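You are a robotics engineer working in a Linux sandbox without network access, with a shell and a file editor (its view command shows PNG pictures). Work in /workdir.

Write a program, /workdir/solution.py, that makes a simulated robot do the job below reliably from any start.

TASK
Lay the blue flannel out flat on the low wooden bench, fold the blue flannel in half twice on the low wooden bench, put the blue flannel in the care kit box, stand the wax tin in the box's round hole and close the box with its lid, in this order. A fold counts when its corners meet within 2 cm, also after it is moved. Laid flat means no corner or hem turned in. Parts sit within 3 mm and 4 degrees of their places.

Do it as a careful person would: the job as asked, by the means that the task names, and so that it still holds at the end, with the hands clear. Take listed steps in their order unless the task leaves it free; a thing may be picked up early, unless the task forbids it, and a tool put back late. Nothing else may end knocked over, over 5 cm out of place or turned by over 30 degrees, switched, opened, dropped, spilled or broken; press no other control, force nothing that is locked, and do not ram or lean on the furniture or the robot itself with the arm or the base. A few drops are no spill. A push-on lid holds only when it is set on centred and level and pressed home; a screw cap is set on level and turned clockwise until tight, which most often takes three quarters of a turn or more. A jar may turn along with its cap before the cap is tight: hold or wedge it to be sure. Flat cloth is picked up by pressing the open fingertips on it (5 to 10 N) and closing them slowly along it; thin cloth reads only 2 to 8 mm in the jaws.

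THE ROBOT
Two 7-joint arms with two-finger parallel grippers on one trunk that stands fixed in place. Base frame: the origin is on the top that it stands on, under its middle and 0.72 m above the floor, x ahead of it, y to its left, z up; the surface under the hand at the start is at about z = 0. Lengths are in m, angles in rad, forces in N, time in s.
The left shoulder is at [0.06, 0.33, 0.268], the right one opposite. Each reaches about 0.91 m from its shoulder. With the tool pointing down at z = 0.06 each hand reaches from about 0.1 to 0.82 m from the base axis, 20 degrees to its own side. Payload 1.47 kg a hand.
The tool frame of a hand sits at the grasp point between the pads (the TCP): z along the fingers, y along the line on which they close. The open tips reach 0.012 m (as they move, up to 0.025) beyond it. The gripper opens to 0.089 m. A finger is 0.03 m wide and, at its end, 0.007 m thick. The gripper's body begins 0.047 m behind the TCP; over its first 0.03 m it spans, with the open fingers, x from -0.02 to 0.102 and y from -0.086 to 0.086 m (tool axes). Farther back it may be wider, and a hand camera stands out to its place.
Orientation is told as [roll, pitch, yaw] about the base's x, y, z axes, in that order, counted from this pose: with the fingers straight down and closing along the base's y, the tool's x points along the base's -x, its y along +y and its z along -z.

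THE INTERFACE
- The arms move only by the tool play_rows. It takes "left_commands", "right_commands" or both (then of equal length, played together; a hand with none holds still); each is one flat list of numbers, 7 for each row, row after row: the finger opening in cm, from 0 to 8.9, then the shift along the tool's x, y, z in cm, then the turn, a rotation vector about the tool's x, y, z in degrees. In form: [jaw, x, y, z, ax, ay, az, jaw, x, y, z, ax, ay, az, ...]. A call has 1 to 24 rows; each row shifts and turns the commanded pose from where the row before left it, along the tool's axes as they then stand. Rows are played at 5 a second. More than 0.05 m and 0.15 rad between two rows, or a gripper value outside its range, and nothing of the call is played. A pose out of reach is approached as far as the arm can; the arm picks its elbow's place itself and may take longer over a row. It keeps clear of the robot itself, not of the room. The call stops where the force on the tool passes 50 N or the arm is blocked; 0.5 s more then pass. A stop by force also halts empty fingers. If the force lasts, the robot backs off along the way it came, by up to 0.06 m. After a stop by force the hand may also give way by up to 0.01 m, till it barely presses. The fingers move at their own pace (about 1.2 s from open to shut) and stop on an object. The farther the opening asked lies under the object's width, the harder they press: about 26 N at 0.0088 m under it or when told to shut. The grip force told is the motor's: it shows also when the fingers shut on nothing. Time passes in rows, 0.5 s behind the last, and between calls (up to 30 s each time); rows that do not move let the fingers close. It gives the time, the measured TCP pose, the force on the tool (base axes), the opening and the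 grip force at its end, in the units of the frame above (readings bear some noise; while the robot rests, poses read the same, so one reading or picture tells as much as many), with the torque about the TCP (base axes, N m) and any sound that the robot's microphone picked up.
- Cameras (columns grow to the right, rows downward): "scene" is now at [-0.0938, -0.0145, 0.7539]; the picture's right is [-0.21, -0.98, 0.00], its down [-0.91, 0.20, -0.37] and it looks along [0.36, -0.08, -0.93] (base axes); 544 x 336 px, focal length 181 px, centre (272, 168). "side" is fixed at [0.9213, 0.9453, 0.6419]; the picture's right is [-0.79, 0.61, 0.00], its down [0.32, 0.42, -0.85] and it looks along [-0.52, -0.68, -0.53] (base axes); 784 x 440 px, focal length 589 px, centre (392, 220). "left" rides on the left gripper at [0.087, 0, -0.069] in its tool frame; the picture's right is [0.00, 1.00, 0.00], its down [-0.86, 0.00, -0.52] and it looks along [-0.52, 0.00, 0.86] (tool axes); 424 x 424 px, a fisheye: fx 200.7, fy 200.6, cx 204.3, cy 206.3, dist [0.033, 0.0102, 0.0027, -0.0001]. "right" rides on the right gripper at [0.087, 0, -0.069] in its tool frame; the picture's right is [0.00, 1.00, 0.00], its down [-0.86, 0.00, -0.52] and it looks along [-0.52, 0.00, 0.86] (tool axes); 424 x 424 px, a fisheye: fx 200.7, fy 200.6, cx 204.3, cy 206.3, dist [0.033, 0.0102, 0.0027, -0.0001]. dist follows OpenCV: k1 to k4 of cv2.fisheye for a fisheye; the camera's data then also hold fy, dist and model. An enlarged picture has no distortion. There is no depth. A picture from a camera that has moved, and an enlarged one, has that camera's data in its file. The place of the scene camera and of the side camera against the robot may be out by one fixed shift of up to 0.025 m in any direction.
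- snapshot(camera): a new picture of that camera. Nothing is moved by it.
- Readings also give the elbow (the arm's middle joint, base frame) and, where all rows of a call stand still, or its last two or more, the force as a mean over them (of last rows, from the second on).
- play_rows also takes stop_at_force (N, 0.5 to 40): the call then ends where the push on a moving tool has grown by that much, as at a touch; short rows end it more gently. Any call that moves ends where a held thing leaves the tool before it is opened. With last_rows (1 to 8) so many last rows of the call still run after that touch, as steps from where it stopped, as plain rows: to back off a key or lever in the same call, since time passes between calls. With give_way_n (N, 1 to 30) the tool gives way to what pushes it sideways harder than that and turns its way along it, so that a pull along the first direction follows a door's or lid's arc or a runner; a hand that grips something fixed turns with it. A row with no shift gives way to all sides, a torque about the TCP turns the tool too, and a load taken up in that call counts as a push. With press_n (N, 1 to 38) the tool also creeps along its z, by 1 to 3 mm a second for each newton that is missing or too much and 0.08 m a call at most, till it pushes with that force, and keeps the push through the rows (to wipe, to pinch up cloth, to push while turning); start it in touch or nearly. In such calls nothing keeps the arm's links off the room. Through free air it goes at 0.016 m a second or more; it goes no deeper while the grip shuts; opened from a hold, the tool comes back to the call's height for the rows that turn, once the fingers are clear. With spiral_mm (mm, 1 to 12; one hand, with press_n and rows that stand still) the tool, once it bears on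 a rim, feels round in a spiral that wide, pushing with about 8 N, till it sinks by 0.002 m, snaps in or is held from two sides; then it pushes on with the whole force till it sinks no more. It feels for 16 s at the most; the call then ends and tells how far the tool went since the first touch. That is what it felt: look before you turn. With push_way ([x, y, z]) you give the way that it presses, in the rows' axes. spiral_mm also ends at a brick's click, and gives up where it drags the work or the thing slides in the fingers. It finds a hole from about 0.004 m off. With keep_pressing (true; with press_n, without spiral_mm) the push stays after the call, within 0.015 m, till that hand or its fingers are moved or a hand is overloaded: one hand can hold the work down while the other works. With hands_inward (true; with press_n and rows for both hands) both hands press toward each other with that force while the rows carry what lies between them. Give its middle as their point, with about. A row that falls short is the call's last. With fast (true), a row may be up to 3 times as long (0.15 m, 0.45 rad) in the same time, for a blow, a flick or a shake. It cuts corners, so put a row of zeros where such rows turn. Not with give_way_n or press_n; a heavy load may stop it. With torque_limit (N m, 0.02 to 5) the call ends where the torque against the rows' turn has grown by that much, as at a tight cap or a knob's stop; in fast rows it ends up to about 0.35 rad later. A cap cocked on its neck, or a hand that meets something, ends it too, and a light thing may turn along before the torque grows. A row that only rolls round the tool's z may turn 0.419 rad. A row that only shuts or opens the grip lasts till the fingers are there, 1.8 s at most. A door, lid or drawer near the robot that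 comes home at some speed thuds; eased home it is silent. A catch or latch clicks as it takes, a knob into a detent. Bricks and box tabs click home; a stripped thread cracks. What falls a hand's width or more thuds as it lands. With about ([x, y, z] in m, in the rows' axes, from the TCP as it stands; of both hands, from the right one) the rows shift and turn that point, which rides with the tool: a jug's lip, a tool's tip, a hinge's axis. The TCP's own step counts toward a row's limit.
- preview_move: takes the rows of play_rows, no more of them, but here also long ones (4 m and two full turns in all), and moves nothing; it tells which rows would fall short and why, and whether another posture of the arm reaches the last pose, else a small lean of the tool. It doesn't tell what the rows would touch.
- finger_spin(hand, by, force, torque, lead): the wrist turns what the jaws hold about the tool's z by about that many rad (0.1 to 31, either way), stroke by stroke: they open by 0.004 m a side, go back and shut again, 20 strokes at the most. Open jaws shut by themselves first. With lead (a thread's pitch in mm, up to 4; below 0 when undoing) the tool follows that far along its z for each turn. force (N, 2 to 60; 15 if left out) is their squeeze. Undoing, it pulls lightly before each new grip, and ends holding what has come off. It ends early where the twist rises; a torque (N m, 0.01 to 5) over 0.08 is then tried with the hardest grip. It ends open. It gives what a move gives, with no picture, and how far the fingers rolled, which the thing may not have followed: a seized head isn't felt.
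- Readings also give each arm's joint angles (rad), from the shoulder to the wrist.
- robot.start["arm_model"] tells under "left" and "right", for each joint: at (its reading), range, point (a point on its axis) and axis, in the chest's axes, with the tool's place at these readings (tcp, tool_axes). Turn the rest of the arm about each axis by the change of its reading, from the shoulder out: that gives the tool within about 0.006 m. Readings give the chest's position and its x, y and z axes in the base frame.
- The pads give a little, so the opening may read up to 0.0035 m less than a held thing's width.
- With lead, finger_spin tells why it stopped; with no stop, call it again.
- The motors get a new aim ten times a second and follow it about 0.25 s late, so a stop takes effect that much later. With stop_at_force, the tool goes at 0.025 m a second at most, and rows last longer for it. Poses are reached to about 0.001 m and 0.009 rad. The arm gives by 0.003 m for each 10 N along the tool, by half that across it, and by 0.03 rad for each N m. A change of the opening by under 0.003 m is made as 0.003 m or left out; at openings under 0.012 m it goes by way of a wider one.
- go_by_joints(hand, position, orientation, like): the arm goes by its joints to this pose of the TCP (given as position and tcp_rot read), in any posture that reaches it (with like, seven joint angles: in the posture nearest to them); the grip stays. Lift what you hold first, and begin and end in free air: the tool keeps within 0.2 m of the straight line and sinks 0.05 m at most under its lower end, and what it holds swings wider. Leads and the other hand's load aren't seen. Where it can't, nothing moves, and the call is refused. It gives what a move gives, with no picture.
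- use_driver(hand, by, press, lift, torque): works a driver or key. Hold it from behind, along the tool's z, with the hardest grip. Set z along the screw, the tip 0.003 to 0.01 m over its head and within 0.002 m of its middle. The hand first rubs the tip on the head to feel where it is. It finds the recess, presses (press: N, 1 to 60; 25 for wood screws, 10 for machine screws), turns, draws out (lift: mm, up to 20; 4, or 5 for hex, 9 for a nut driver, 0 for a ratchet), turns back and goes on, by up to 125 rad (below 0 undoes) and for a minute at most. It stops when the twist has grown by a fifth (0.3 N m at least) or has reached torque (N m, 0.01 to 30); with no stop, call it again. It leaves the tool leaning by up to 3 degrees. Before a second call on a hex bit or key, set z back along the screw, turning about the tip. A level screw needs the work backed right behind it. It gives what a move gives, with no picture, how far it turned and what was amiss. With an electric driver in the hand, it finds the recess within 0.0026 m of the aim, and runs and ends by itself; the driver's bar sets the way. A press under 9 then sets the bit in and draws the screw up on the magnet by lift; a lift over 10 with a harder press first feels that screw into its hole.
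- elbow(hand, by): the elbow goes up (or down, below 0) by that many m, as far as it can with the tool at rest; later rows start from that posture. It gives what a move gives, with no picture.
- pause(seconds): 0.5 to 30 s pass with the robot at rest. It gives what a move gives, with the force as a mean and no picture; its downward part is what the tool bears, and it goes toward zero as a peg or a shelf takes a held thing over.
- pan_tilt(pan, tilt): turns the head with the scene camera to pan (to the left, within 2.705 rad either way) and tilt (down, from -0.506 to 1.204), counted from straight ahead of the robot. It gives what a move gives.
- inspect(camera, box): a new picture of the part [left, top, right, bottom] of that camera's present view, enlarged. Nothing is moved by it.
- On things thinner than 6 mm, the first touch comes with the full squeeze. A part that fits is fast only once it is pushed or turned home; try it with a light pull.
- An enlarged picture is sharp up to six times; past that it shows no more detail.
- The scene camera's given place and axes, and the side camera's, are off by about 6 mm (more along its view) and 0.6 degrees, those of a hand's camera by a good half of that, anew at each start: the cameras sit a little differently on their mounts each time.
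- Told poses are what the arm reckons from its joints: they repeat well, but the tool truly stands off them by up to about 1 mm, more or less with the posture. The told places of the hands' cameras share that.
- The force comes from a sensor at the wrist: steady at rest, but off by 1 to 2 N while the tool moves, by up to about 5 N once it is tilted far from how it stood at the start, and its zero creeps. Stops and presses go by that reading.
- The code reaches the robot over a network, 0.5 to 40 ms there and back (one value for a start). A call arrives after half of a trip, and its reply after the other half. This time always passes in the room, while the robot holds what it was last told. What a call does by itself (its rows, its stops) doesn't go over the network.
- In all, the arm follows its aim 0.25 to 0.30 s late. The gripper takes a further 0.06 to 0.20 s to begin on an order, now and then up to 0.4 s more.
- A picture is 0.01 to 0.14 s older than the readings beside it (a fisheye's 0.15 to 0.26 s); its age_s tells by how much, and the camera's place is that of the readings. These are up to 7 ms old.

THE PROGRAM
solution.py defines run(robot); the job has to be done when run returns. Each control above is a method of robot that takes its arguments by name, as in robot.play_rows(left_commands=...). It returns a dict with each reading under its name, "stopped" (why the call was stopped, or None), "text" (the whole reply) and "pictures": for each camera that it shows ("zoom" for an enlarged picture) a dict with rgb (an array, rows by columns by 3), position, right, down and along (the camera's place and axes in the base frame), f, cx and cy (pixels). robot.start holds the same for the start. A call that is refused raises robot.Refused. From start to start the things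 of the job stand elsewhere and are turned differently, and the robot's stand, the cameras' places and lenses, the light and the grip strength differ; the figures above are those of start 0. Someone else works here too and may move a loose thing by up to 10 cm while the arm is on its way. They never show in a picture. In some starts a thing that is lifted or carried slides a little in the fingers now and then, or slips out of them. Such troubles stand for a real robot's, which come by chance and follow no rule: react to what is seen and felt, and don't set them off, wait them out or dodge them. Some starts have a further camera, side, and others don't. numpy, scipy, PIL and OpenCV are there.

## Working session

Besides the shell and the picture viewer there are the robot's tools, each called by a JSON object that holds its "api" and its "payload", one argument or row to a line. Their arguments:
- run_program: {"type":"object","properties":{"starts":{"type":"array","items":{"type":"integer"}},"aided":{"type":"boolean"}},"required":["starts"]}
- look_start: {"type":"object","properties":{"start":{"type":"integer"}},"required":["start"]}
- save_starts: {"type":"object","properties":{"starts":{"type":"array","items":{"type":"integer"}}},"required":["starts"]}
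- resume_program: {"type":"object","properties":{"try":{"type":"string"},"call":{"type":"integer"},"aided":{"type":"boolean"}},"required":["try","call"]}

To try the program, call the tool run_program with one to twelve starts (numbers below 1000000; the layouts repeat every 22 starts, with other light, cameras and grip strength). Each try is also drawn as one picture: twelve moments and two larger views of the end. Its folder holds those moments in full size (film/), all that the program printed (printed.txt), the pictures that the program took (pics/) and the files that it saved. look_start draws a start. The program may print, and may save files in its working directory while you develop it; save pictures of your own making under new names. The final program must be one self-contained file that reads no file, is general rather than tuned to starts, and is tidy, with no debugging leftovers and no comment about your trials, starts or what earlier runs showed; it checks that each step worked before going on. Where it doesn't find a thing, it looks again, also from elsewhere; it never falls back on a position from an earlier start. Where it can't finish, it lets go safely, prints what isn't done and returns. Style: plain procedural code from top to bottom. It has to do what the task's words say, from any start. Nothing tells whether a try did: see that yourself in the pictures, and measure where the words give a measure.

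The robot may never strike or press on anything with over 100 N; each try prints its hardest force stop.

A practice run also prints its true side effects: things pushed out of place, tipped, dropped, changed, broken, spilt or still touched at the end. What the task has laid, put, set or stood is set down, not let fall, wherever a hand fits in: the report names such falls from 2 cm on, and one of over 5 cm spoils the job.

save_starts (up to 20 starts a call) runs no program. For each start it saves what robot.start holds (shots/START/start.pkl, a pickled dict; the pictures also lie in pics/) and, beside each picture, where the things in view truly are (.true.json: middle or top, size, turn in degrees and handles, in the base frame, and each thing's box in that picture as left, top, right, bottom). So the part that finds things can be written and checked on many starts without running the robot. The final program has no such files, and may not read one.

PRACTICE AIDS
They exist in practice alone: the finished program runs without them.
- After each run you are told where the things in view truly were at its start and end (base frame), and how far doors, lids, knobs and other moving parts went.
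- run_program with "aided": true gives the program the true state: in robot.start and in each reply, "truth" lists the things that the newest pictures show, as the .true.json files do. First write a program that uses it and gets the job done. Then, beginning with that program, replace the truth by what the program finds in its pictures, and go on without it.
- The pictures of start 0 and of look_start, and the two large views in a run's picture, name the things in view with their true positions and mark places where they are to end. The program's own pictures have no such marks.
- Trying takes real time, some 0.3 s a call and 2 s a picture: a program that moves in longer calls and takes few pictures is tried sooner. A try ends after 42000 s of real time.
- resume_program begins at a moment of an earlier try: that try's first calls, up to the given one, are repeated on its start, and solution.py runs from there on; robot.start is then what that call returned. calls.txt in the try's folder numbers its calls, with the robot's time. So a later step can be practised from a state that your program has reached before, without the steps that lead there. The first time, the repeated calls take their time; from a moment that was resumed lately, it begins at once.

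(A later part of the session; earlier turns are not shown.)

```bash
cd /workdir; wc -l src/*.py; cat src/clothact.py
```

```text
    90 src/base.py
   654 src/clothact.py
   197 src/clothvis.py
   118 src/devlog.py
    45 src/e1.py
    30 src/e2.py
   108 src/e3.py
    20 src/e4.py
   155 src/e5.py
    92 src/e6.py
    25 src/e7.py
    85 src/e8.py
    99 src/e9.py
   134 src/find.py
    24 src/head.py
    28 src/l1.py
    44 src/l2.py
    34 src/l3.py
    86 src/l4.py
    73 src/l5.py
   310 src/motion.py
   149 src/plan.py
   213 src/rigid.py
   178 src/rigidact.py
    10 src/state.py
   125 src/vis.py
  3126 total

# ---------------------------------------------------------------- gripping the flannel

def come_down(grips):
    """From above onto the flannel, ready to stop at anything hard."""
    must(move({hand: changed(grip, z=0.05) for hand, grip in grips.items()}, jaw_step=0.02))
    if move(grips, step=0.01, stop_at_force=12):
        must(move(grips, step=0.005, stop_at_force=12))


def squeeze(tracks, press):
    """Presses the open fingertips on the cloth and shuts them along it."""
    if play({hand: track[:1] * 2 + track for hand, track in tracks.items()}, press_n=press):
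        play({hand: [changed(measured(hand), jaw=min(p[6], width(hand))) for p in track] for hand, track in tracks.items()}, press_n=press)
    for _ in range(2):
        if min(ROBOT[hand + "_grasp_force"] for hand in tracks) < 15:
            call("pause", seconds=0.6)
    note_bite(tracks)


def with_opening(p, jaw):
    """The pose with another opening and the fingertips as high as before: wide open, the fingers reach less far."""
    return np.r_[p[:3] + tool_axes(p)[:, 2] * np.interp(jaw, (0.04, 0.06, 0.075, OPEN), (0, 0.004, 0.008, 0.013)), p[3:6], jaw]


def levelled(grips, press):
    """Presses the open fingertips on the cloth; returns the grips rolled so that both fingers of each hand bear alike."""
    free = {hand: np.array(ROBOT[hand + "_torque"]) for hand in grips}
    for _ in range(2):
        play({hand: [with_opening(grip, grip[6])] * 4 for hand, grip in grips.items()}, press_n=press)
        twist = {hand: (ROBOT[hand + "_torque"] - free[hand])[:2] @ heading(grip[3]) for hand, grip in grips.items()}
        log("twist", twist)
        grips = {hand: tipped(grip, -left_of(heading(grip[3])), 0.04 * twist[hand]) for hand, grip in grips.items()}
    return grips


def gather(grips, press=7, step=0.009, draw=None):
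    """Pushes the flannel up into a ridge between the fingertips."""
    come_down({hand: with_opening(grip, grip[6]) for hand, grip in grips.items()})
    tracks = {}
    for hand, grip in levelled(grips, 7).items():
        jaws = np.r_[np.linspace(grip[6], 0.013, int((grip[6] - 0.013) / step) + 1), 0]
        shares = np.minimum((grip[6] - jaws) / 0.02, 1)
        tracks[hand] = [with_opening(changed(grip, xy=grip[:2] + share * (draw or {}).get(hand, 0)), jaw) for jaw, share in zip(jaws, shares)]
    squeeze(tracks, press)


def skim(hand, grip):
    """Gathers the top layer alone, with a short bite and no more push than it takes."""
    press = 3.5
    for last in (False, False, False, True):
        come_down({hand: grip})
        play({hand: [grip] * 3}, press_n=press)
        STAT.append("skim p%.1f z%.1f" % (press, 1000 * measured(hand)[2]))
        squeeze({hand: [changed(measured(hand), jaw=jaw) for jaw in (*np.linspace(grip[6], 0.013, 4), 0)]}, press)
        if 0.0016 < width(hand) < (0.012 if last else 0.00305):
            return
        thick = width(hand) > 0.003
        let_go([hand], grip[6], press)
        press = max(1.5, press + (-1 if thick else 2))
    raise Trouble("the fingers caught nothing")


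def scoop(hand, grip, inward):
    """One finger pushes the edge of the layers up against the other, which holds them down and gives way a little, so that
    the top layer doesn't bunch."""
    jaws = np.r_[np.arange(grip[6], 0.0125, -0.005), 0, 0]
    shares = np.minimum((grip[6] - jaws) / (grip[6] - 0.007), 1)
    come_down({hand: grip})
    squeeze({hand: [changed(grip, xy=grip[:2] + inward * share * ((grip[6] - 0.007) / 2 + V["draw"]), jaw=jaw) for jaw, share in zip(jaws, shares)]}, 8)


def let_go(hands, opening=0.04, press=3):
    """Opens the fingers while they press, which flattens what they held, and draws the hands up."""
    jaws = [0, 0, 0, *np.linspace(0.0133, opening, round(opening / 0.013))]
    play({hand: [with_opening(measured(hand), jaw) for jaw in jaws] for hand in hands}, press_n=press)
    up = {hand: [changed(measured(hand), z=0.035, jaw=opening), leaned(hand, changed(measured(hand), z=0.1, jaw=opening, toward=(0, 0)))] for hand in hands}
    if move(up, step=[0.015, 0.04]):
        must(move(up, step=[0.015, 0.04]))


def free_hands():
    """Sets down whatever the hands hold, opens them and raises them, away from the other arm's shoulder."""
    for hand in sorted(HANDS, key=lambda hand: np.linalg.norm(measured(hand)[:2] - SHOULDER[other(hand)])):
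        if holds(hand) and not holds(other(hand)):
            move({hand: changed(measured(hand), z=0.007)}, step=0.02, stop_at_force=5)
        if JAW[hand] == 0:
            move({hand: changed(measured(hand), jaw=width(hand) + 0.025)}, rest=2)
        p = measured(hand)
        out = p[:2] - SHOULDER[other(hand)]
        if p[2] < 0.09 or np.linalg.norm(out) < 0.22:
            clear = changed(p, xy=p[:2] + unit(out) * max(0.26 - np.linalg.norm(out), 0), z=max(p[2], 0.12), toward=(0, 0))
            move({hand: leaned(hand, clear)}, step=0.02, stop_at_force=20)


# ---------------------------------------------------------------- laying the flannel flat
# A corner has its point, its two hems, and a side: which of them leads to the corner that the other hand takes.

def carried(p, pivot, to, turn):
    """A pose after the flannel has been turned about the pivot and brought with it to another place."""
    return np.r_[to + spun(p[:2] - pivot, turn), p[2], p[3] + turn, spun(p[4:6], turn), p[6]]


def carried_corner(corner, to):
    """A gripped corner as it lies when the hand has gone on to another pose."""
    grip, turn = corner["grip"], to[3] - corner["grip"][3]
    return dict(corner, grip=to, point=to[:2] + spun(corner["point"] - grip[:2], turn), hems=spun(corner["hems"], turn))


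def with_grip(corner, misses):
    """The corner with a grip across a hem, short of the tip, the outer finger just off the cloth and the inner one clear of
    folds. After a miss it is the other hem, after more the bite is wider."""
    side, wider = corner["side"], 0.01 * min(misses // 2, 2)
    side ^= int(corner["runs"][1 - side] < min(40, corner["runs"][side])) ^ misses % 2
    hem = corner["hems"][side]
    return dict(corner, grip=pose(corner["point"] + V["along"] * hem + (0.015 + wider / 2) * left_of(hem) * (1 - 2 * side), 0.007, angle_of(hem), 0.04 + wider))


def dragged(hand, corner, anchor):
    """The hand's pose when it has dragged a gripped corner away from the anchor."""
    end = drag_end(hand, anchor, corner["grip"][:2])
    return pose(end, 0.02, corner["grip"][3] + wrap(angle_of(anchor - end) - angle_of(corner["hems"].sum(0))), 0)


def spread_plan(corners, first, held):
    """The paths of both hands till the flannel lies at the work place, or None. The first hand brings its corner to held
    before the other takes its own."""
    trailing = 1 - 2 * corners["right"]["side"]
    centre, along = work_place(trailing)
    back = trailing * left_of(along)
    line = centre - back * (SIDE / 2 - 0.012)
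    taken = {**corners, first: carried_corner(corners[first], held)}
    across = unit(taken["left"]["grip"][:2] - taken["right"]["grip"][:2])
    half, paths = (SIDE - sum((corner["grip"][:2] - corner["point"]) @ corner["hems"][corner["side"]] for corner in taken.values())) / 2, {}
    for hand, sign in zip(HANDS, (1, -1)):
        grip, hem = taken[hand]["grip"], taken[hand]["hems"][taken[hand]["side"]]
        yaw = grip[3] + wrap(angle_of(-sign * across) - angle_of(hem)) + wrap(angle_of(along) - angle_of(across))
        taking = [corners[hand]["grip"], held, held] if hand == first else [changed(grip, z=ABSENT), changed(grip, z=0.1), grip]
        paths[hand] = taking + [changed(grip, xy=grip[:2] - 0.008 * sign * across, z=0.12, jaw=0),
                                pose(line + 0.36 * back + (half - 0.024) * sign * along, 0.275, yaw, 0), pose(line + half * sign * along, 0.01, yaw, 0)]
    paths = best_turns(paths)
    return paths and {"paths": paths, "centre": centre, "along": along, "back": back, "line": line,
                      "halves": half + np.array([-0.029, -0.02, -0.013, -0.008, -0.004, -0.001, 0.002, 0.0045, 0.007])}


def tease(corners):
    """Presses shut fingertips on the very tips of corners and draws them out of the heap, clear of its pleats."""
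    paths = {}
    for hand, corner in corners.items():
        out, straighter = -unit(corner["hems"].sum(0)), int(np.argmax(corner["runs"]))
        way = spun(-corner["hems"][straighter], 0.8 - 1.6 * straighter)
        choices = [free_stretch(hand, corner["point"] - 0.005 * out, spun(way, turn), V["tease"] - 0.02 * abs(turn), -5, 0.015) for turn in (0, 0.4, -0.4, 0.8, -0.8, 1.2, -1.2)]
        paths[hand] = max(choices, key=lambda path: np.linalg.norm(path[2] - path[1]) if path else -1)
        STAT.append("tease %s%s(%d,%d):%.0f" % (hand[0], corner_name(corner["point"]), *corner["runs"], 1000 * np.linalg.norm(paths[hand][2] - paths[hand][1]) if paths[hand] else -1))
    if len(paths) > 1 and all(paths.values()):
        before, after = (np.linalg.norm((paths["left"][k] - paths["right"][k])[:2]) for k in (1, 2))
        share = np.clip((0.272 - before) / max(after - before, 0.001), 0.4, 1)
        STAT.append("share%.2f" % share)
        paths = {hand: [*path[:2], path[1] + share * (path[2] - path[1])] for hand, path in paths.items()}
    if not stroke(paths, 5) and len(paths) > 1:
        STAT.append("singly")
        for hand, path in paths.items():
            stroke({hand: path}, 5)


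def take_corner(hand, corner, misses):
    """Tells whether the fingers got a sound bite. They don't shut on more than one layer: that would tangle the flannel."""
    grip = corner["grip"]
    travel({hand: changed(grip, z=0.1)})
    come_down({hand: grip})
    play({hand: [grip] * 4}, press_n=7)
    STAT.append("(%d,%d)z%.1f" % (*corner["runs"], 1000 * measured(hand)[2]))
    if measured(hand)[2] > V["thick"] + 0.0005 * misses:
        must(move({hand: leaned(hand, changed(grip, z=0.1, toward=(0, 0)))}))
        tease({hand: corner})
        return False
    squeeze({hand: list(np.linspace(changed(grip, z=measured(hand)[2]), changed(grip, z=measured(hand)[2], jaw=0), 5))}, 7)
    if 0.0017 < width(hand) < 0.012:
        return True
    let_go([hand], grip[6])
    return False


def first_corner(view, misses):
    """Chooses two neighbouring corners. Returns the hand that takes the surer one, the corners, the plan, and whether the
    second has to be looked for again once the first has been pulled."""
    found, outline = corners_around("left", view["outline"])
    lid_gaps = point_gaps(outline, footprint("lid"))
    under_lid = lid_gaps.min() < 0.012
    for doubt, a, b in neighbours(found, outline)[:8]:
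        for corners in sorted(({"left": a, "right": b}, {"left": b, "right": a}), key=lambda c: -pair_room(c["left"]["point"], c["right"]["point"])):
            corners = {hand: with_grip(corner, misses) for hand, corner in corners.items()}
            room = {hand: min(finger_room(corner["grip"]) - 0.002, reach_room(hand, corner["point"], 0.04) + 0.02) for hand, corner in corners.items()}
            first = min(HANDS, key=lambda hand: corners[hand]["doubt"] + 100 * (room[hand] < 0) + 3.5 * (hand == "right")
                        + 8 * (under_lid and np.linalg.norm(corners[hand]["point"] - outline[lid_gaps.argmin()]) < 0.12))
            if room[first] < 0 or corners[first]["doubt"] > 4.5:
                continue
            grip, away = corners[first]["grip"], corners[first]["grip"][:2] - corners[other(first)]["grip"][:2]
            if not under_lid and room[other(first)] > 0 and doubt < 6.5 and pair_room(corners["left"]["point"], corners["right"]["point"]) > -0.06:
                for pull in np.maximum(np.array([0.14, 0.18, 0.21, 0.24]) - np.linalg.norm(away), 0):
                    held = changed(grip, xy=grip[:2] + unit(away) * pull, z=0.012, jaw=0)
                    plan = finger_room(held) > 0 and spread_plan(corners, first, held)
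                    if plan:
                        note_pair(corners, first, held)
                        return first, corners, plan, pull > 0.045
            tail = lid_gaps.argmin() if under_lid else np.linalg.norm(outline - grip[:2], axis=1).argmax()
            held = dragged(first, corners[first], outline[tail])
            moved = carried_corner(corners[first], held)
            hem = unit(moved["hems"].sum(0) + moved["hems"][moved["side"]])
            corners[other(first)] = with_grip({"point": moved["point"] + 0.28 * hem, "hems": np.array([-hem, -hem]), "runs": (0, 0), "side": 1 - moved["side"]}, 0)
            plan = spread_plan(corners, first, held)
            log("pair", doubt, first, corners, held, bool(plan))
            if plan:
                note_pair(corners, first, held)
                return first, corners, plan, True
    raise Trouble("no corner can be taken")


def second_corner(first, corner, near, misses):
    """Looks with the free hand for the neighbour of the corner that the first hand holds."""
    hand, choices = other(first), []
    for found, side in product(corners_around(hand, rectangle(near, 0, (0.21, 0.21)))[0], (0, 1)):
        chord = corner["point"] - found["point"]
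        misfit = max(np.linalg.norm(chord) - 0.305, 0) * 200 + max(0.23 - np.linalg.norm(chord), 0) * 20 + 2.5 * (1 - found["hems"][side] @ unit(chord))
        choices.append((found["doubt"] + misfit + 10 * min(np.linalg.norm(found["point"] - near), 0.1) + (side == corner["side"]), dict(found, side=side)))
    for (doubt, found), more in product(sorted(choices, key=lambda choice: choice[0]), (0, 1)):
        if doubt < 8 and np.linalg.norm(corner["point"] - found["point"]) > 0.12:
            corners = {first: dict(corner, side=1 - found["side"]), hand: with_grip(found, misses + more)}
            plan = finger_room(corners[hand]["grip"]) > 0.002 and reach_room(hand, found["point"], 0.04) > -0.02 and spread_plan(corners, first, corner["grip"])
            log("second", doubt, corners[hand], bool(plan))
            if plan:
                note_pair(corners, first, corner["grip"])
                return corners, plan
    raise Trouble("no second corner can be taken")


def trail(hand, end):
    """Lays what hangs from one hand out in a line, from above the anchor to the end."""
    must(move({hand: [leaned(hand, changed(end, xy=hanging_anchor(hand), z=0.3)), end]}, step=0.035))
    AT["flannel"] = (hanging_anchor(hand) + end[:2]) / 2


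def hanging_anchor(hand):
    return work_place(-1)[0] + np.array([0.04, -0.17] if hand == "left" else [0.0, 0.19])
< truncated lines 273-428 >
... * way, 0.005, angle_of(way) + np.pi / 2, 0)) for k in range(min(lead, 0), round(1000 * length) + 1)]
    stops = stops[:np.cumprod([finger_room(p) > 0.002 and reach_room(hand, p[:2], 0.06) > 0 for p in stops]).sum()]
    return stops and [changed(stops[:max(lead, 0) + 1][-1], z=height), stops[:max(-lead, 0) + 1][-1], stops[-1]]


def smooth(view, done):
    """Strokes the two corners of a hem outward; done holds the ways that the stroked hems faced. First comes the hem that
    the hands held, which stands up in a ridge and is pushed over inward before it is drawn out, then the shortest hem,
    then the opposite one."""
    corners, kind = corners_of(view), len(done) % 3
    lengths, outward = side_lengths(corners), np.array([-left_of(unit(side)) for side in np.roll(corners, -1, 0) - corners])
    for k in np.argsort(lengths if kind == 1 else outward @ (done[-1] if kind else -AT.get("hem", outward[0]))):
        ends, paths = max(corners[[[k, (k + 1) % 4], [(k + 1) % 4, k]]], key=lambda ends: pair_room(*ends)), {}
        for hand, (end, far) in zip(HANDS, (ends, ends[::-1])):
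            diagonal, apart = unit(end - corners.mean(0)), unit(end - far)
            if kind:
                paths[hand] = free_stretch(hand, end - 0.012 * diagonal, unit(diagonal + 0.75 * apart), 0.028 + 0.6 * (SIDE - lengths[k]), -30)
            else:
                paths[hand] = free_stretch(hand, end - 0.016 * apart - 0.001 * (V["lead"] + 3) * outward[k], unit(outward[k] + 0.2 * apart),
                                           0.001 * V["lead"] + 0.012 + SIDE - min(lengths[k - 1], lengths[k - 3]), V["lead"], 0.017)
        if stroke(paths, 4):
            STAT.append("hem%d %.0f " % (kind, 1000 * lengths[k]) + "/".join("%s%s:%.0f" % (h[0], corner_name(e), 1000 * np.linalg.norm(paths[h][2][:2] - paths[h][1][:2])) for h, e in zip(HANDS, ends)))
            return done.append(outward[k])
    raise Trouble("no hem can be stroked")


def skew(view):
    """By how much the diagonal from the first corner is longer than the other."""
    corners = corners_of(view)
    return np.linalg.norm(corners[0] - corners[2]) - np.linalg.norm(corners[1] - corners[3])


def diagonal_turn(view):
    """The direction of the diagonal from the first corner as a doubled angle, so that the other diagonal has the opposite one."""
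    corners = corners_of(view)
    return heading(2 * angle_of(corners[0] - corners[2]))


def square_up(view, excess):
    """Stretches the diagonal that is too short: cloth gives on the bias, and the corners of a skewed square don't meet in a fold."""
    corners, k, pull = corners_of(view), int(excess > 0), abs(excess) / 3.1 + 0.0035
    for inset in (0.045, 0.065, 0.085):
        for ends in sorted(corners[[[k, k + 2], [k + 2, k]]], key=lambda ends: -pair_room(*ends)):
            ways = [unit(end - corners.mean(0)) for end in ends]
            if stroke({hand: free_stretch(hand, end - inset * way, way, pull) for hand, end, way in zip(HANDS, ends, ways)}, 5):
                STAT.append("diag %s%s in%.0f pull%.1f" % (corner_name(ends[0]), corner_name(ends[1]), 1000 * inset, 1000 * pull))
                return
    raise Trouble("the flannel can't be pulled square")


# ---------------------------------------------------------------- folding the flannel

def tipped(p, way, angle):
    """The pose with the wrist tipped along way about the fingertips."""
    return pose_of(p[:3], Rot.from_rotvec(np.r_[left_of(way) * angle, 0]).as_matrix() @ tool_axes(p), p[3], p[6])


def leave_crease(hands, way, ahead, rise, opening):
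    """Opens the fingers backward and draws the hands away forward, so that the crease lies down."""
    paths = {}
    for hand in hands:
        p = changed(measured(hand), jaw=0.016)
        closing = tool_axes(p)[:, 1]
        p[:3] -= 0.004 * closing * np.sign(closing[:2] @ way)
        away = changed(p, xy=p[:2] + ahead * way, z=p[2] + rise, jaw=opening)
        paths[hand] = [p, away, leaned(hand, changed(away, z=0.1, toward=(0, 0)))]
    must(move({hand: path[0] for hand, path in paths.items()}, rest=2))
    must(move({hand: path[1:] for hand, path in paths.items()}, step=[0.008, 0.03]))


def fold(grips, take, thick, tip, bias, outlook, creases):
    """Takes the flannel on the line of the fold, lifts it till both halves hang, and lays them down together with the
    hands tipped forward. The lower half goes round the outside of the bend and needs more length, so the grips lie a bias
    toward the upper. creases: the ways that the creases face which the flannel has already."""
    opening = grips["left"][6]
    hang = (SIDE - opening) / 2
    landing = ((hang + 0.08, hang + 0.029, 0), (hang - 0.01, hang - 0.015, 0.3 * tip), (0.025, 0.019 + thick, tip), (0, 0.008 + thick, tip))
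    middle, way, turn = landing_place(grips, landing, outlook)
    grips = {hand: changed(grip, xy=grip[:2] - bias * spun(way, -turn)) for hand, grip in grips.items()}
    pivot, crease, paths = (grips["left"][:2] + grips["right"][:2]) / 2, middle + crease_ahead(grips) * way, {}
    share = next((share for share in (1, 0.8, 0.6, 0.4, 0.2) if all(
        within_reach(hand, tipped(carried(grip, pivot, crease + 0.035 * way, turn), way, share * landing[-1][2])) for hand, grip in grips.items())), 0)
    STAT.append("way%.0f turn%.0f tip%.2f" % (np.degrees(angle_of(way)), np.degrees(turn), share * landing[-1][2]))
    for hand, grip in grips.items():
        down = [tipped(changed(carried(grip, pivot, crease - behind * way, turn), z=z, jaw=0), way, share * tip) for behind, z, tip in landing]
        top = changed(grip, z=down[0][2], jaw=0)
        path = np.array([top, carried(top, pivot, (pivot + crease - landing[0][0] * way) / 2, turn / 2)] + down)
        paths[hand] = np.vstack([grip, path])
    paths = best_turns(paths)
    if paths is None:
        raise Trouble("the hands have no room to fold")
    log("fold paths", paths, way_gap(paths["left"], paths["right"]))
    travel({hand: changed(path[0], z=0.1) for hand, path in paths.items()})
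    take({hand: path[0] for hand, path in paths.items()})
    for hand, path in paths.items():
        inward = unit(pivot - path[0, :2])
        path[:, :2] += spun(inward * ((measured(hand) - path[0])[:2] @ inward + V["slack"]), path[:, 3] - path[0, 3])
    spy("fold pinched", np.r_[pivot, 0.02], 0.17)
    AT["flannel"], AT["creases"] = middle, [spun(known, turn) for known in creases] + [way]
    must(move({hand: path[1:4] for hand, path in paths.items()}, step=0.025, rest=2))
    note_bite(paths)
    spy("fold top", np.mean([path[3][:3] for path in paths.values()], 0) - [0, 0, 0.08], 0.2)
    must(move({hand: path[4:] for hand, path in paths.items()}, step=0.02))
    spy("fold landed", np.r_[middle, 0.01], 0.18)
    leave_crease(HANDS, way, opening / 2 + 0.013, 0.006, 0.036)


def take_single(grips):
    gather(grips)
    note_gather(grips)
    if not all(0.0015 < width(hand) < 0.006 and measured(hand)[2] < 0.0032 for hand in HANDS):
        let_go(HANDS, grips["left"][6], 7)
        raise Trouble("the fingers got a poor bite")


def take_double(grips, hem_hand):
    """Gathers both layers; a bite that is too thin holds only one, and one that is too thick is wedged and won't hold."""
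    inward = unit(grips[other(hem_hand)][:2] - grips[hem_hand][:2])
    for deeper, press, least in ((0.007, 16, 0.0034), (0.002, 16, 0.0026)):
        tried = {**grips, hem_hand: changed(grips[hem_hand], xy=grips[hem_hand][:2] + deeper * inward)}
        STAT.append("\n   in%.0f p%.0f" % (1000 * deeper + 3, press))
        gather(tried, press, 0.0032, {other(hem_hand): 0.005 * inward})
        note_gather(tried, hem_hand)
        if least < width(hem_hand) < 0.0075 and width(other(hem_hand)) > 0.0018:
            return
        let_go(HANDS, 0.045, 7)
    raise Trouble("the fingers got a poor bite")


def fold_first(view):
    """What a side lacks in length is curled up at the hem that the hands held, so its true middle lies toward that hem."""
    corners = corners_of(view)
    sides = (np.roll(corners, -1, 0) - corners) / side_lengths(corners)[:, None]
    curled = np.clip(SIDE + 0.0015 - side_lengths(corners), 0, 0.01) * (sides @ AT.get("hem", np.zeros(2)))
    mids = (corners + np.roll(corners, -1, 0) + curled[:, None] * sides) / 2
    k = max(range(4), key=lambda k: pair_room(mids[k], mids[k - 2]))
    along, grips = unit(mids[k] - mids[k - 2]), {}
    for hand, mid, sign in zip(HANDS, (mids[k], mids[k - 2]), (1, -1)):
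        choices = [pose(mid - sign * inset * along, 0.007, angle_of(along), 0.045) for inset in (0.012, 0.02, 0.028, 0.036)]
        grips[hand] = max(choices, key=lambda grip: min(finger_room(grip), 0.006))
    fold(grips, take_single, 0.0015, 0.35, V["bias1"],
         lambda middle, way, turn: before_second(middle, way) - 0.06 * (spun(way, -turn) @ AT.get("hem", np.zeros(2)) > 0.5), [])


def edge_toward(view, out, shift=0):
    """The middle of the side of the folded flannel that faces about this way, on its very edge, and the side's normal."""
    corners = corners_of(view)
    sides = np.roll(corners, -1, 0) - corners
    k = cross(out, sides / side_lengths(corners)[:, None]).argmax()
    mid, out = corners[k] + sides[k] / 2 + shift, -left_of(unit(sides[k]))
    d = view["outline"] - mid
    near = (np.abs(cross(out, d)) < 0.02) & (np.abs(d @ out) < 0.04)
    return mid + out * np.median(d[near] @ out), out


def fold_second(view):
    crease, hem = (edge_toward(view, sign * AT["creases"][0])[0] for sign in (1, -1))
    middle, across = (crease + hem) / 2, unit(hem - crease)
    hem_hand = "left" if second_room(middle, across) > second_room(middle, -across) else "right"
    STAT.append("hem %s" % hem_hand[0])
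    grips = {hem_hand: pose(hem - 0.003 * across, 0.008, angle_of(-across), 0.045),
             other(hem_hand): pose(crease + 0.017 * across, 0.012, angle_of(across), 0.045, -0.25 * across)}
    fold(grips, lambda grips: take_double(grips, hem_hand), 0.0034, V["tip"], V["bias2"], lambda middle, way, turn: before_box(middle, way), AT["creases"][:1])


def dress(view, floor):
    """Strokes the top corner of the folded flannel outward, which lays it down if it stands up."""
    corners = corners_of(view)
    corner = corners[(corners @ sum(AT["creases"])).argmin()]
    out = unit(corner - corners.mean(0))
    path = best_turn("left", [leaned("left", pose(corner + ahead * out, floor + z, angle_of(out) + np.pi / 2, 0))
                              for ahead, z in ((-0.05, 0.012), (-0.03, 0.0075), (-0.015, 0.006), (0.002, 0.0055))])
    travel({"left": changed(path[0], z=0.08)})
    come_down({"left": path[0]})
    must(move({"left": path[1:]}, step=0.005, rest=2))
    show("dressed", "left"); STAT.append("dress F%.1f" % ROBOT["left_wrist_force"][2])
    must(move({"left": [changed(path[-1], z=0.04), leaned("left", changed(path[-1], z=0.1, jaw=0.04))]}))


def into_box(view):
    """Takes the folded flannel by its last crease and draws it low over the box's near wall onto the felt."""
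    crease, out = edge_toward(view, AT["creases"][1])
    aside = -np.sign(left_of(out) @ AT["creases"][0]) * 0.015
    point, (felt, forward) = crease + aside * left_of(out), way_into_box()
    grip = pose(point - 0.011 * out, 0.01, angle_of(out) + np.pi / 2, 0.042, 0.07 * out)
    held = changed(grip, xy=point - (0.02 + V["draw"]) * out, z=0.04, jaw=0, toward=(0, 0))
    yaw = grip[3] + wrap(angle_of(forward) - angle_of(out))
    over = [leaned("left", pose(felt + aside * left_of(forward) + ahead * forward, z, yaw, 0))
            for ahead, z in ((-0.17, 0.035), (-0.135, 0.07), (-0.07, 0.07), (0.01, 0.05), (0.055, 0.016))]
    path = best_turn("left", [grip, held] + over)
    travel({"left": changed(path[0], z=0.1)})
    scoop("left", path[0], -out)
    must(move({"left": path[1]}, step=0.015, rest=2))
    note_bite(["left"])
    spy("scoop lifted", np.r_[point - 0.04 * out, 0.02], 0.12)
    if not holds("left"):
        raise Trouble("the fingers caught nothing")
    AT["flannel"], AT["creases"] = felt, [spun(way, yaw - grip[3]) for way in AT["creases"]]
    must(move({"left": path[2:]}, step=0.02))
    note_bite(["left"])
    spy("box landed", np.r_[felt, 0.03], 0.16)
    leave_crease(["left"], forward, 0.02, 0.025, 0.026)


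def lies_in_box(view):
    return inside(rectangle(way_into_box()[0], AT["box"][2], (0.2, 0.2)), view["outline"]) > -0.003


def pack_flannel():
    """Looks at the flannel and does the next thing that it needs, till it lies in the box, folded twice."""
    folds, expected, failures, spreads, misses, teased, stroked, pulls, grain, upset = -1, -1, 0, 0, 0, 0, [], 0, np.zeros(2), False
    while ROBOT["clock"] < V["limit"] + 30 * expected:
        try:
            if upset:
                free_hands()
                find_things(sweep(0))
            view, upset = see_flannel((0.39, 0.39, 0.33, 0.26)[expected + 1]), False
            shown = folds_shown(view, len(stroked) > 2)
            cloth_stat(shown, view)
            if expected >= V["stop"]: return view
            if shown is None or shown > expected or (shown == 0 and len(stroked) < V["strokes"]) or (shown == folds and failures > 3):
                shown = -1
            failures *= shown == folds
            folds, expected = shown, shown + 1
            grain = grain * bool(stroked) + skew(view) * diagonal_turn(view) * (pulls == 0)
            excess = skew(view) + 0.003 * np.sign(grain @ diagonal_turn(view))
            if folds == 0 and abs(excess) > 0.003 + 0.001 * pulls and pulls < 3:
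                pulls, expected = pulls + 1, 0
                square_up(view, excess)
            elif folds == 0:
                fold_first(view)
            elif folds == 1:
                stroked, pulls = [], 0
                fold_second(view)
            elif folds == 2:
                expected = 2
                locate("box")
                if lies_in_box(view):
                    return
                into_box(view)
            elif view["area"] > (0.95 if stroked else 0.8) * SIDE**2 and squarely(view) and len(stroked) < 6 and failures < 2:
                smooth(view, stroked)
            elif AT.get("creases") or failures > 1 or misses + teased > 4 or spreads > 3 or point_gaps(view["outline"], footprint("box")).min() < -0.02:
                spreads, misses, teased, stroked, pulls, failures = 0, 0, 0, [], 0, 0
                if not peel(view):
                    STAT.append("drag out")
                    drag_out(view)
            else:
                spreads, stroked, pulls = spreads + 1, [], 0
                outcome, failures = spread(view, misses, teased), 0
                spreads, misses, teased = (spreads, 0, 0) if outcome == "spread" else (spreads - 1, misses + (outcome == "missed"), teased + 1)
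        except Trouble as trouble:
            note_trouble(trouble)
            failures, upset = failures + 1, True
    raise Trouble("the flannel would not lie as it should")
```

```bash
cd /workdir; cat src/e9.py; cat src/e7.py; cat build.py; cat mock.py
```

```text
ORDER = XORDER

def true_corners():
    return np.array(truth("blue flannel")["own_corners"])


def probe(view, k):
    crease, hem = (edge_toward(view, sign * AT["creases"][0])[0] for sign in (1, -1))
    middle, across, wide = (crease + hem) / 2, unit(hem - crease), np.linalg.norm(hem - crease)
    hem_hand = "left" if second_room(middle, across) > second_room(middle, -across) else "right"
    oc = true_corners()
    side = cross(across, oc[:, :2] - middle) > 0
    if side.sum() != 2:
        return
    lower = [g[oc[g, 2].argmin()] for g in (np.flatnonzero(side), np.flatnonzero(~side))]
    bow = (hem - oc[lower, :2].mean(0)) @ across
    STAT.append("hem %s lower %d%d bow%.1f" % (hem_hand[0], *lower, 1000 * bow))
    design = [(a, b, c, d, a ^ b ^ c ^ d) for a, b, c, d in product((0, 1), repeat=4)]
    order = np.random.default_rng(k // 2).permutation(16)[8 * (k % 2):][:8]
    for n, cells in zip(order, (0, 8, -8, 4, -4, 8, -8, 0)):
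        a, b, c, d, e = design[n]
        inset, press, step, opening, draw = (0.01, 0.025)[a], (11, 22)[b], (0.009, 0.0032)[c], (0.045, 0.051)[d], (0, 0.006)[e]
        try:
            ends = true_corners()[lower, :2]
            across = -left_of(unit(ends[0] - ends[1]))
            hem = ends.mean(0) + cells / 26 * (ends[0] - ends[1]) + bow * across
            grips = {hem_hand: pose(hem - inset * across, 0.008, angle_of(-across), opening),
                     other(hem_hand): pose(hem - (wide - 0.017) * across, 0.012, angle_of(across), opening, -0.25 * across)}
            paths = best_turns({hand: [changed(grip, z=0.1), grip] for hand, grip in grips.items()})
            STAT.append("\n  P c%d in%.0f p%d st%.0f g%.0f dr%.0f" % (cells, 1000 * inset, press, 1000 * step, 1000 * opening, 1000 * draw))
            if paths is None or not all(within_reach(hand, grip) for hand, grip in grips.items()):
                STAT.append("no room")
                continue
            if max(np.linalg.norm(measured(hand)[:2] - path[0][:2]) + abs(measured(hand)[3] - path[0][3]) / 3 for hand, path in paths.items()) < 0.25 and cells:
                must(move({hand: path[0] for hand, path in paths.items()}))
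            else:
                travel({hand: path[0] for hand, path in paths.items()})
            grips = {hand: path[1] for hand, path in paths.items()}
            before = true_corners()
            gather(grips, press, step, {other(hem_hand): -draw * across})
            TAG[0] = "gathered"
            for hand in HANDS:
                show("gathered", hand)
            picture(hem_hand, (160, 215, 250, 305))
            moved = (true_corners() - before)[:, :2] @ left_of(across) * np.where(side, -1, 1)
            STAT.append("W%.1f z%.1f low%.0f top%.0f" % (1000 * width(hem_hand), 1000 * measured(hem_hand)[2], 1000 * moved[lower].sum(), 1000 * (moved.sum() - moved[lower].sum())))
            let_go(HANDS, opening, 7)
            TAG[0] = "probe after"
            picture(hem_hand)
            STAT.append("len%.0f" % (1000 * np.linalg.norm(np.subtract(*true_corners()[lower, :2]))))
        except Trouble as e:
            note_trouble(e); free_hands()


def stack_stat():
    oc = true_corners()
    q = 1000 * (oc[:, :2] - oc[:, :2].mean(0))
    w = AT["creases"][-1]
    STAT.append(" ".join("%d:(%.0f %.0f z%.0f)" % (k, -q[k] @ w, q[k] @ left_of(w), 1000 * oc[k, 2]) for k in range(4)))


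def run(robot):
    ROBOT.update(robot.start, robot=robot)
    k = int(np.argmin(np.linalg.norm(np.array(ORDER) - robot.start["left_position"], axis=1)))
    V.update({"limit": 380, "tries": 6, "bias1": 0.0, "tip": 0.55, "bias2": 0.0, "thick": 0.0015, "tease": 0.07, "lead": 12, "strokes": 1,
              "draw": 0.007, "along": 0.021, "slack": -0.0005, "stop": 1})
    V.update(XVAR)
    log(k, V); print("k", k)
    try:
        survey()
        view = pack_flannel()
        probe(view, k)
        view = see_flannel(0.33)
        cloth_stat(None, view)
        V["stop"], V["limit"] = 9, 570
        try:
            if k % 3 and ROBOT["clock"] < 440:
                fold_second(view)
                view = see_flannel(0.26)
                cloth_stat(None, view); stack_stat()
                dress(view, 0)
                view = see_flannel(0.26)
                cloth_stat(None, view); stack_stat()
            peel(view) or STAT.append("no room")
        except Trouble as e:
            note_trouble(e); free_hands()
        pack_flannel()
    except Trouble as e:
        note_trouble(e); free_hands()
    except Exception:
        log(traceback.format_exc()); STAT.append(traceback.format_exc()[-150:])
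        free_hands()
    try:
        cloth_stat(None, see_flannel(0.39))
    except Trouble:
        pass
    log("STAT", *STAT)
    print("real", round(time.time() - T0))

ORDER = XORDER

def run(robot):
    ROBOT.update(robot.start, robot=robot)
    k = int(np.argmin(np.linalg.norm(np.array(ORDER) - robot.start["left_position"], axis=1)))
    V.update({"limit": 440, "go on": 0, "tries": 6, "bias1": 0.0, "tip": 0.55, "bias2": 0.0, "thick": 0.0019, "tease": 0.07, "lead": 12, "strokes": 1,
              "draw": 0.007, "bite": (0.03, 0.021, 0.04)[k % 3]})
    V.update(XVAR)
    log(k, V); print("k", k)
    failed = False
    for part in (survey, pack_flannel, lambda: persist(place_tin, "tin"), lambda: failed or persist(place_lid, "lid")):
        try:
            part()
        except Trouble as e:
            note_trouble(e); free_hands(); failed = True; V["tries"] = 2
            if part is pack_flannel and not V.get("go on"): break
        except Exception:
            log(traceback.format_exc()); STAT.append(traceback.format_exc()[-150:])
            free_hands(); break
        STAT.append("@%.0f\n" % ROBOT["clock"])
        if ROBOT["clock"] > V["limit"] + 20: break
    travel({})
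    log("STAT", *STAT)
    print("real", round(time.time() - T0))
import sys,pickle,ast
main=sys.argv[1]; starts=[int(a) for a in sys.argv[2:]]
import os
parts=['head','devlog','vis','clothvis','motion','rigid','plan','find','clothact','rigidact']+(['state'] if main[0]=='l' else [])+[main]
s='\n'.join(open(f'/workdir/src/{p}.py').read() for p in parts)
s=s.replace('XORDER',str([pickle.load(open(f'/workdir/shots/{i}/start.pkl','rb'))['left_position'] for i in starts]))
s=s.replace('XVAR',os.environ.get('VAR','{}'))
ast.parse(s); open('/workdir/solution.py','w').write(s)
"""Kinematic stand-in for the robot with a crude renderer: lets all code paths run and checks row limits."""
import sys,pickle,numpy as np,glob,json,os,cv2
from scipy.spatial.transform import Rotation as Rot
R0=np.diag([-1.,1,-1])
rng=np.random.default_rng(0)
TEX=1+0.12*cv2.GaussianBlur(rng.normal(size=(1600,1600)),(0,0),2)*5
def H(a): return np.array([np.cos(a),np.sin(a)])
def rect(c,yaw,a,b): u,v=H(yaw)*a/2,H(yaw+np.pi/2)*b/2; return np.array([u+v,v-u,-u-v,u-v])+c[:2]
class Mock:
    class Refused(Exception): pass
    def __init__(s,i):
        s.start=pickle.load(open(f'/workdir/shots/{i}/start.pkl','rb')); th={}
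        for f in glob.glob(f'/workdir/shots/{i}/pics/*.true.json'):
            for t in json.load(open(f))['things']: th[t['name']]=t
        s.r={k:v for k,v in s.start.items() if k!='pictures'}
        s.box=np.r_[np.array(th['care kit box inside']['top'][:2])+[-.0248,.0248],np.pi/4,0]
        s.lid=np.r_[th['maple box lid']['centre'][:2],np.radians(th['maple box lid']['yaw']),0]; s.tin=np.r_[th['red wax tin']['centre'][:2],0,0]
        oc=np.array(th['blue flannel']['own_corners'])[:,:2]; d=oc[2]-oc[3]; n=np.array([d[1],-d[0]])/np.linalg.norm(d)*0.13
        s.cloth=np.array([oc[3]+n,oc[2]+n,oc[2],oc[3]]); s.own=None; s.held=None; s.cam=s.start['pictures']['left']; s.tell(); s.start['truth']=s.r['truth']; s.start['pictures']={}
    def tell(s):
        oc=np.c_[s.cloth if s.own is None else s.own,[0]*4]
        s.r['truth']=[dict(name='blue flannel',own_corners=oc.tolist(),centre=[*s.cloth.mean(0),0],top_z=.01,lies_open=.99)]+[dict(name=n,centre=[*p[:2],p[3]],yaw=np.degrees(p[2]),tilt=0) for n,p in(('care kit box',s.box),('maple box lid',s.lid),('red wax tin',s.tin))]
    def pose(s,h): return np.array(s.r[h+'_position']),Rot.from_euler('xyz',s.r[h+'_tcp_rot']).as_matrix()@R0
    def play_rows(s,fast=False,**k):
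        s.r['stopped']=None
        for h in('left','right'):
            if h+'_commands' not in k: continue
            rows=np.array(k[h+'_commands']).reshape(-1,7); assert len(rows)<=24
            p,R=s.pose(h); q=list(s.r[h+'_joint angles']); sh=np.array([.06,.33 if h=='left' else -.33]); q[2]=0
            for r in rows:
                m=3 if fast else 1
                assert np.linalg.norm(r[1:4])<=5*m and np.radians(np.linalg.norm(r[4:]))<=.15*m and 0<=r[0]<=8.9,r
                a0=np.arctan2(*(p[:2]-sh)[::-1]); dp=R@r[1:4]/100; p=p+dp;R=R@Rot.from_rotvec(r[4:],degrees=True).as_matrix()
                q[6]+=(-np.radians(r[6])-(np.arctan2(*(p[:2]-sh)[::-1])-a0))*(1 if h=='left' else -1)
                w=p-0.0*R[:,2]-0.3*R[:,2]; d=np.linalg.norm([np.linalg.norm(w[:2]-sh)-0.076,w[2]-0.321])
                if d>0.655 or abs(q[6])>3.05: print('  !! out of range',h,p.round(3),round(d,3),round(q[6],2))
                if h=='left':
                    if s.held is not None: s.held+=[dp[0],dp[1],-np.radians(r[6]),dp[2]]
                    if r[0]>0.1: s.held=None
                    elif s.held is None:
                        for t in(s.tin,s.lid):
                            if np.linalg.norm(t[:2]-p[:2])<.01 and p[2]<t[3]+.05: s.held=t
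            if k.get('stop_at_force') in (3,4) and h=='left':
                dz=(0.053 if s.held is s.lid else 0.018 if s.held is s.tin else 0.048 if s.lid[3]>0.02 else 0.037)+0.025-p[2]; p=p+[0,0,dz]
                if s.held is not None: s.held[3]+=dz
            if k.get('press_n') and p[2]<0.04: p[2]=0.0263
            s.r[h+'_position']=list(p);s.r[h+'_tcp_rot']=list(Rot.from_matrix(R@R0).as_euler('xyz'));s.r[h+'_joint angles']=q
            s.r[h+'_grip_width']=max(rows[-1,0]/100,.004 if (k.get('press_n') or 9)>6 else .0025) if s.held is None or h=='right' else (.051 if s.held is s.tin else .02);s.r[h+'_grasp_force']=25
        s.r['clock']+=len(rows)*.2+.5
        return dict(s.r,pictures={})
    def go_by_joints(s,hand,position,orientation,like):
        p0,R0_=s.pose(hand); s.r['stopped']=None; s.r[hand+'_joint angles']=list(like); s.r[hand+'_position']=list(position); s.r[hand+'_tcp_rot']=list(orientation); s.r['clock']+=1.5
        p,R=s.pose(hand); sh=np.array([.06,.33 if hand=='left' else -.33]); w=p-0.3*R[:,2]; d=np.linalg.norm([np.linalg.norm(w[:2]-sh)-0.076,w[2]-0.321])
        if d>0.655 or abs(like[6])>3.05: print('  !! joints out of range',hand,p.round(3),round(d,3),round(like[6],2))
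        if hand=='left' and s.held is not None: s.held+=[*(p-p0)[:2],np.arctan2(R[1,0],R[0,0])-np.arctan2(R0_[1,0],R0_[0,0]),(p-p0)[2]]
        return dict(s.r,pictures={})
    def pause(s,seconds): return dict(s.r,pictures={})
    def camera(s,h):
        p,R=s.pose(h); al=np.array([-.52,0,.854]); return dict(s.cam,position=p+R@[.087,0,-.069],right=R[:,1],along=R@al,down=R@np.cross(al,[0,1,0]))
    def render(s,c):
        eye,d=s.g['rays'](c,np.stack(np.meshgrid(np.arange(424.),np.arange(424.)),-1),np.zeros(6)); d[...,2]=np.minimum(d[...,2],-1e-3)
        at=lambda z:(eye+d*((z-eye[2])/d[...,2:]))[...,:2]
        def loc(p,z): q=at(z+p[3])-p[:2]; return q@H(p[2]),q@H(p[2]+np.pi/2)
        ij=((at(0)+.5)*1000).astype(int)%1600; im=TEX[ij[...,0],ij[...,1]][...,None]*np.array([160,120,90.])
        u,v=loc(s.box,.005); ins=(abs(u)<.106)&(abs(v)<.141); im[ins]=(65,80,65); im[ins&(v>.065)]=(130,75,55)
        u,v=loc(s.box,.015); im[(abs(u)<.106)&(abs(v-.103)<.038)&(np.hypot(u,v-.1)>.027)]=(225,185,115)
        q=at(.002); e=np.roll(s.cloth,-1,0)-s.cloth; cr=np.array([e[k,0]*(q[...,1]-s.cloth[k,1])-e[k,1]*(q[...,0]-s.cloth[k,0]) for k in range(4)])
        im[(cr>0).all(0)|(cr<0).all(0)]=(70,120,190)
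        for z in np.linspace(0.005,.044,12):
            u,v=loc(s.box,z); o=np.maximum(abs(u)-.106,abs(v)-.141); im[(o<0)&(o>-.006)]=(130,75,55)
        u,v=loc(s.tin,.032); im[np.hypot(u,v)<.026]=(150,140,135); im[np.hypot(u,v)<.0205]=(110,100,97)
        u,v=loc(s.lid,.01); im[(abs(u)<.106)&(abs(v)<.141)]=(225,185,115)
        u,v=loc(s.lid,.025); im[np.hypot(u,v)<.01]=(170,120,20)
        s.tell(); return dict(c,rgb=np.clip(cv2.GaussianBlur(im,(0,0),.7),0,255).astype(np.uint8))
    def snapshot(s,camera): p=s.render(s.camera(camera)); return dict(s.r,pictures={camera:p})
    def inspect(s,camera,box):
        assert min(box)>=0 and max(box)<=424,box
        c=s.camera(camera); _,d=s.g['rays'](c,np.array([[(box[0]+box[2])/2,(box[1]+box[3])/2]]),np.zeros(6)); al=d[0]; ri=np.cross(c['down'],al); ri/=np.linalg.norm(ri)
        p=s.render(dict(position=c['position'],along=al,right=ri,down=np.cross(al,ri),f=212/np.tan((box[2]-box[0])/400),cx=212,cy=212)); return dict(s.r,pictures={'zoom':p})
def hook(g,m):
    def after(name,f):
        o=g[name]
        def w(*a,**k): r=o(*a,**k); f(r,*a); m.tell(); return r
        g[name]=w
    AT=g['AT']; ang=g['angle_of']
    def sp(r,plan): m.own=None; m.cloth=rect(plan['centre'],ang(plan['along']),.296,.28)
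    def st(r,*a): m.cloth=rect(m.cloth.mean(0),ang(m.cloth[0]-m.cloth[1]),.296,.296); m.cloth[[1,3]]+=(m.cloth.mean(0)-m.cloth[[1,3]])*.02;m.cloth[[0,2]]-=(m.cloth.mean(0)-m.cloth[[0,2]])*.02
    def fo(r,grips,take,*a): m.cloth=rect(AT["flannel"],ang(AT["creases"][-1]),.148,.296 if len(AT["creases"])==1 else .15); m.own=m.cloth[[1,2,2,1]] if len(AT["creases"])==1 else None
    def bo(r,*a): m.cloth=rect(m.box[:2]+.035*H(-np.pi/4),m.box[2],.15,.15)
    after('lay_out',sp); after('fold',fo); after('into_box',bo); after('smooth',st)
    o=g['second_corner']
    def sc(first,corner,near,bite):
        p=corner['point']; d=(near-p)/np.linalg.norm(near-p); n=np.array([-d[1],d[0]])*(1-2*corner['side'])*.12
        m.cloth=np.array([p,p+.26*d,p+.26*d+n,p+n]); m.tell(); return o(first,corner,near,bite)
    g['second_corner']=sc
if __name__=='__main__':
    for i in sys.argv[1:]:
        os.makedirs('/tmp/mock'+i,exist_ok=True);os.chdir('/tmp/mock'+i)
        if os.path.exists('log.txt'): os.remove('log.txt')
        g={};exec(compile(open('/workdir/solution.py').read(),'/workdir/solution.py','exec'),g);m=Mock(int(i));m.g=g;hook(g,m);g['run'](m);print(i,*g['STAT'])
```

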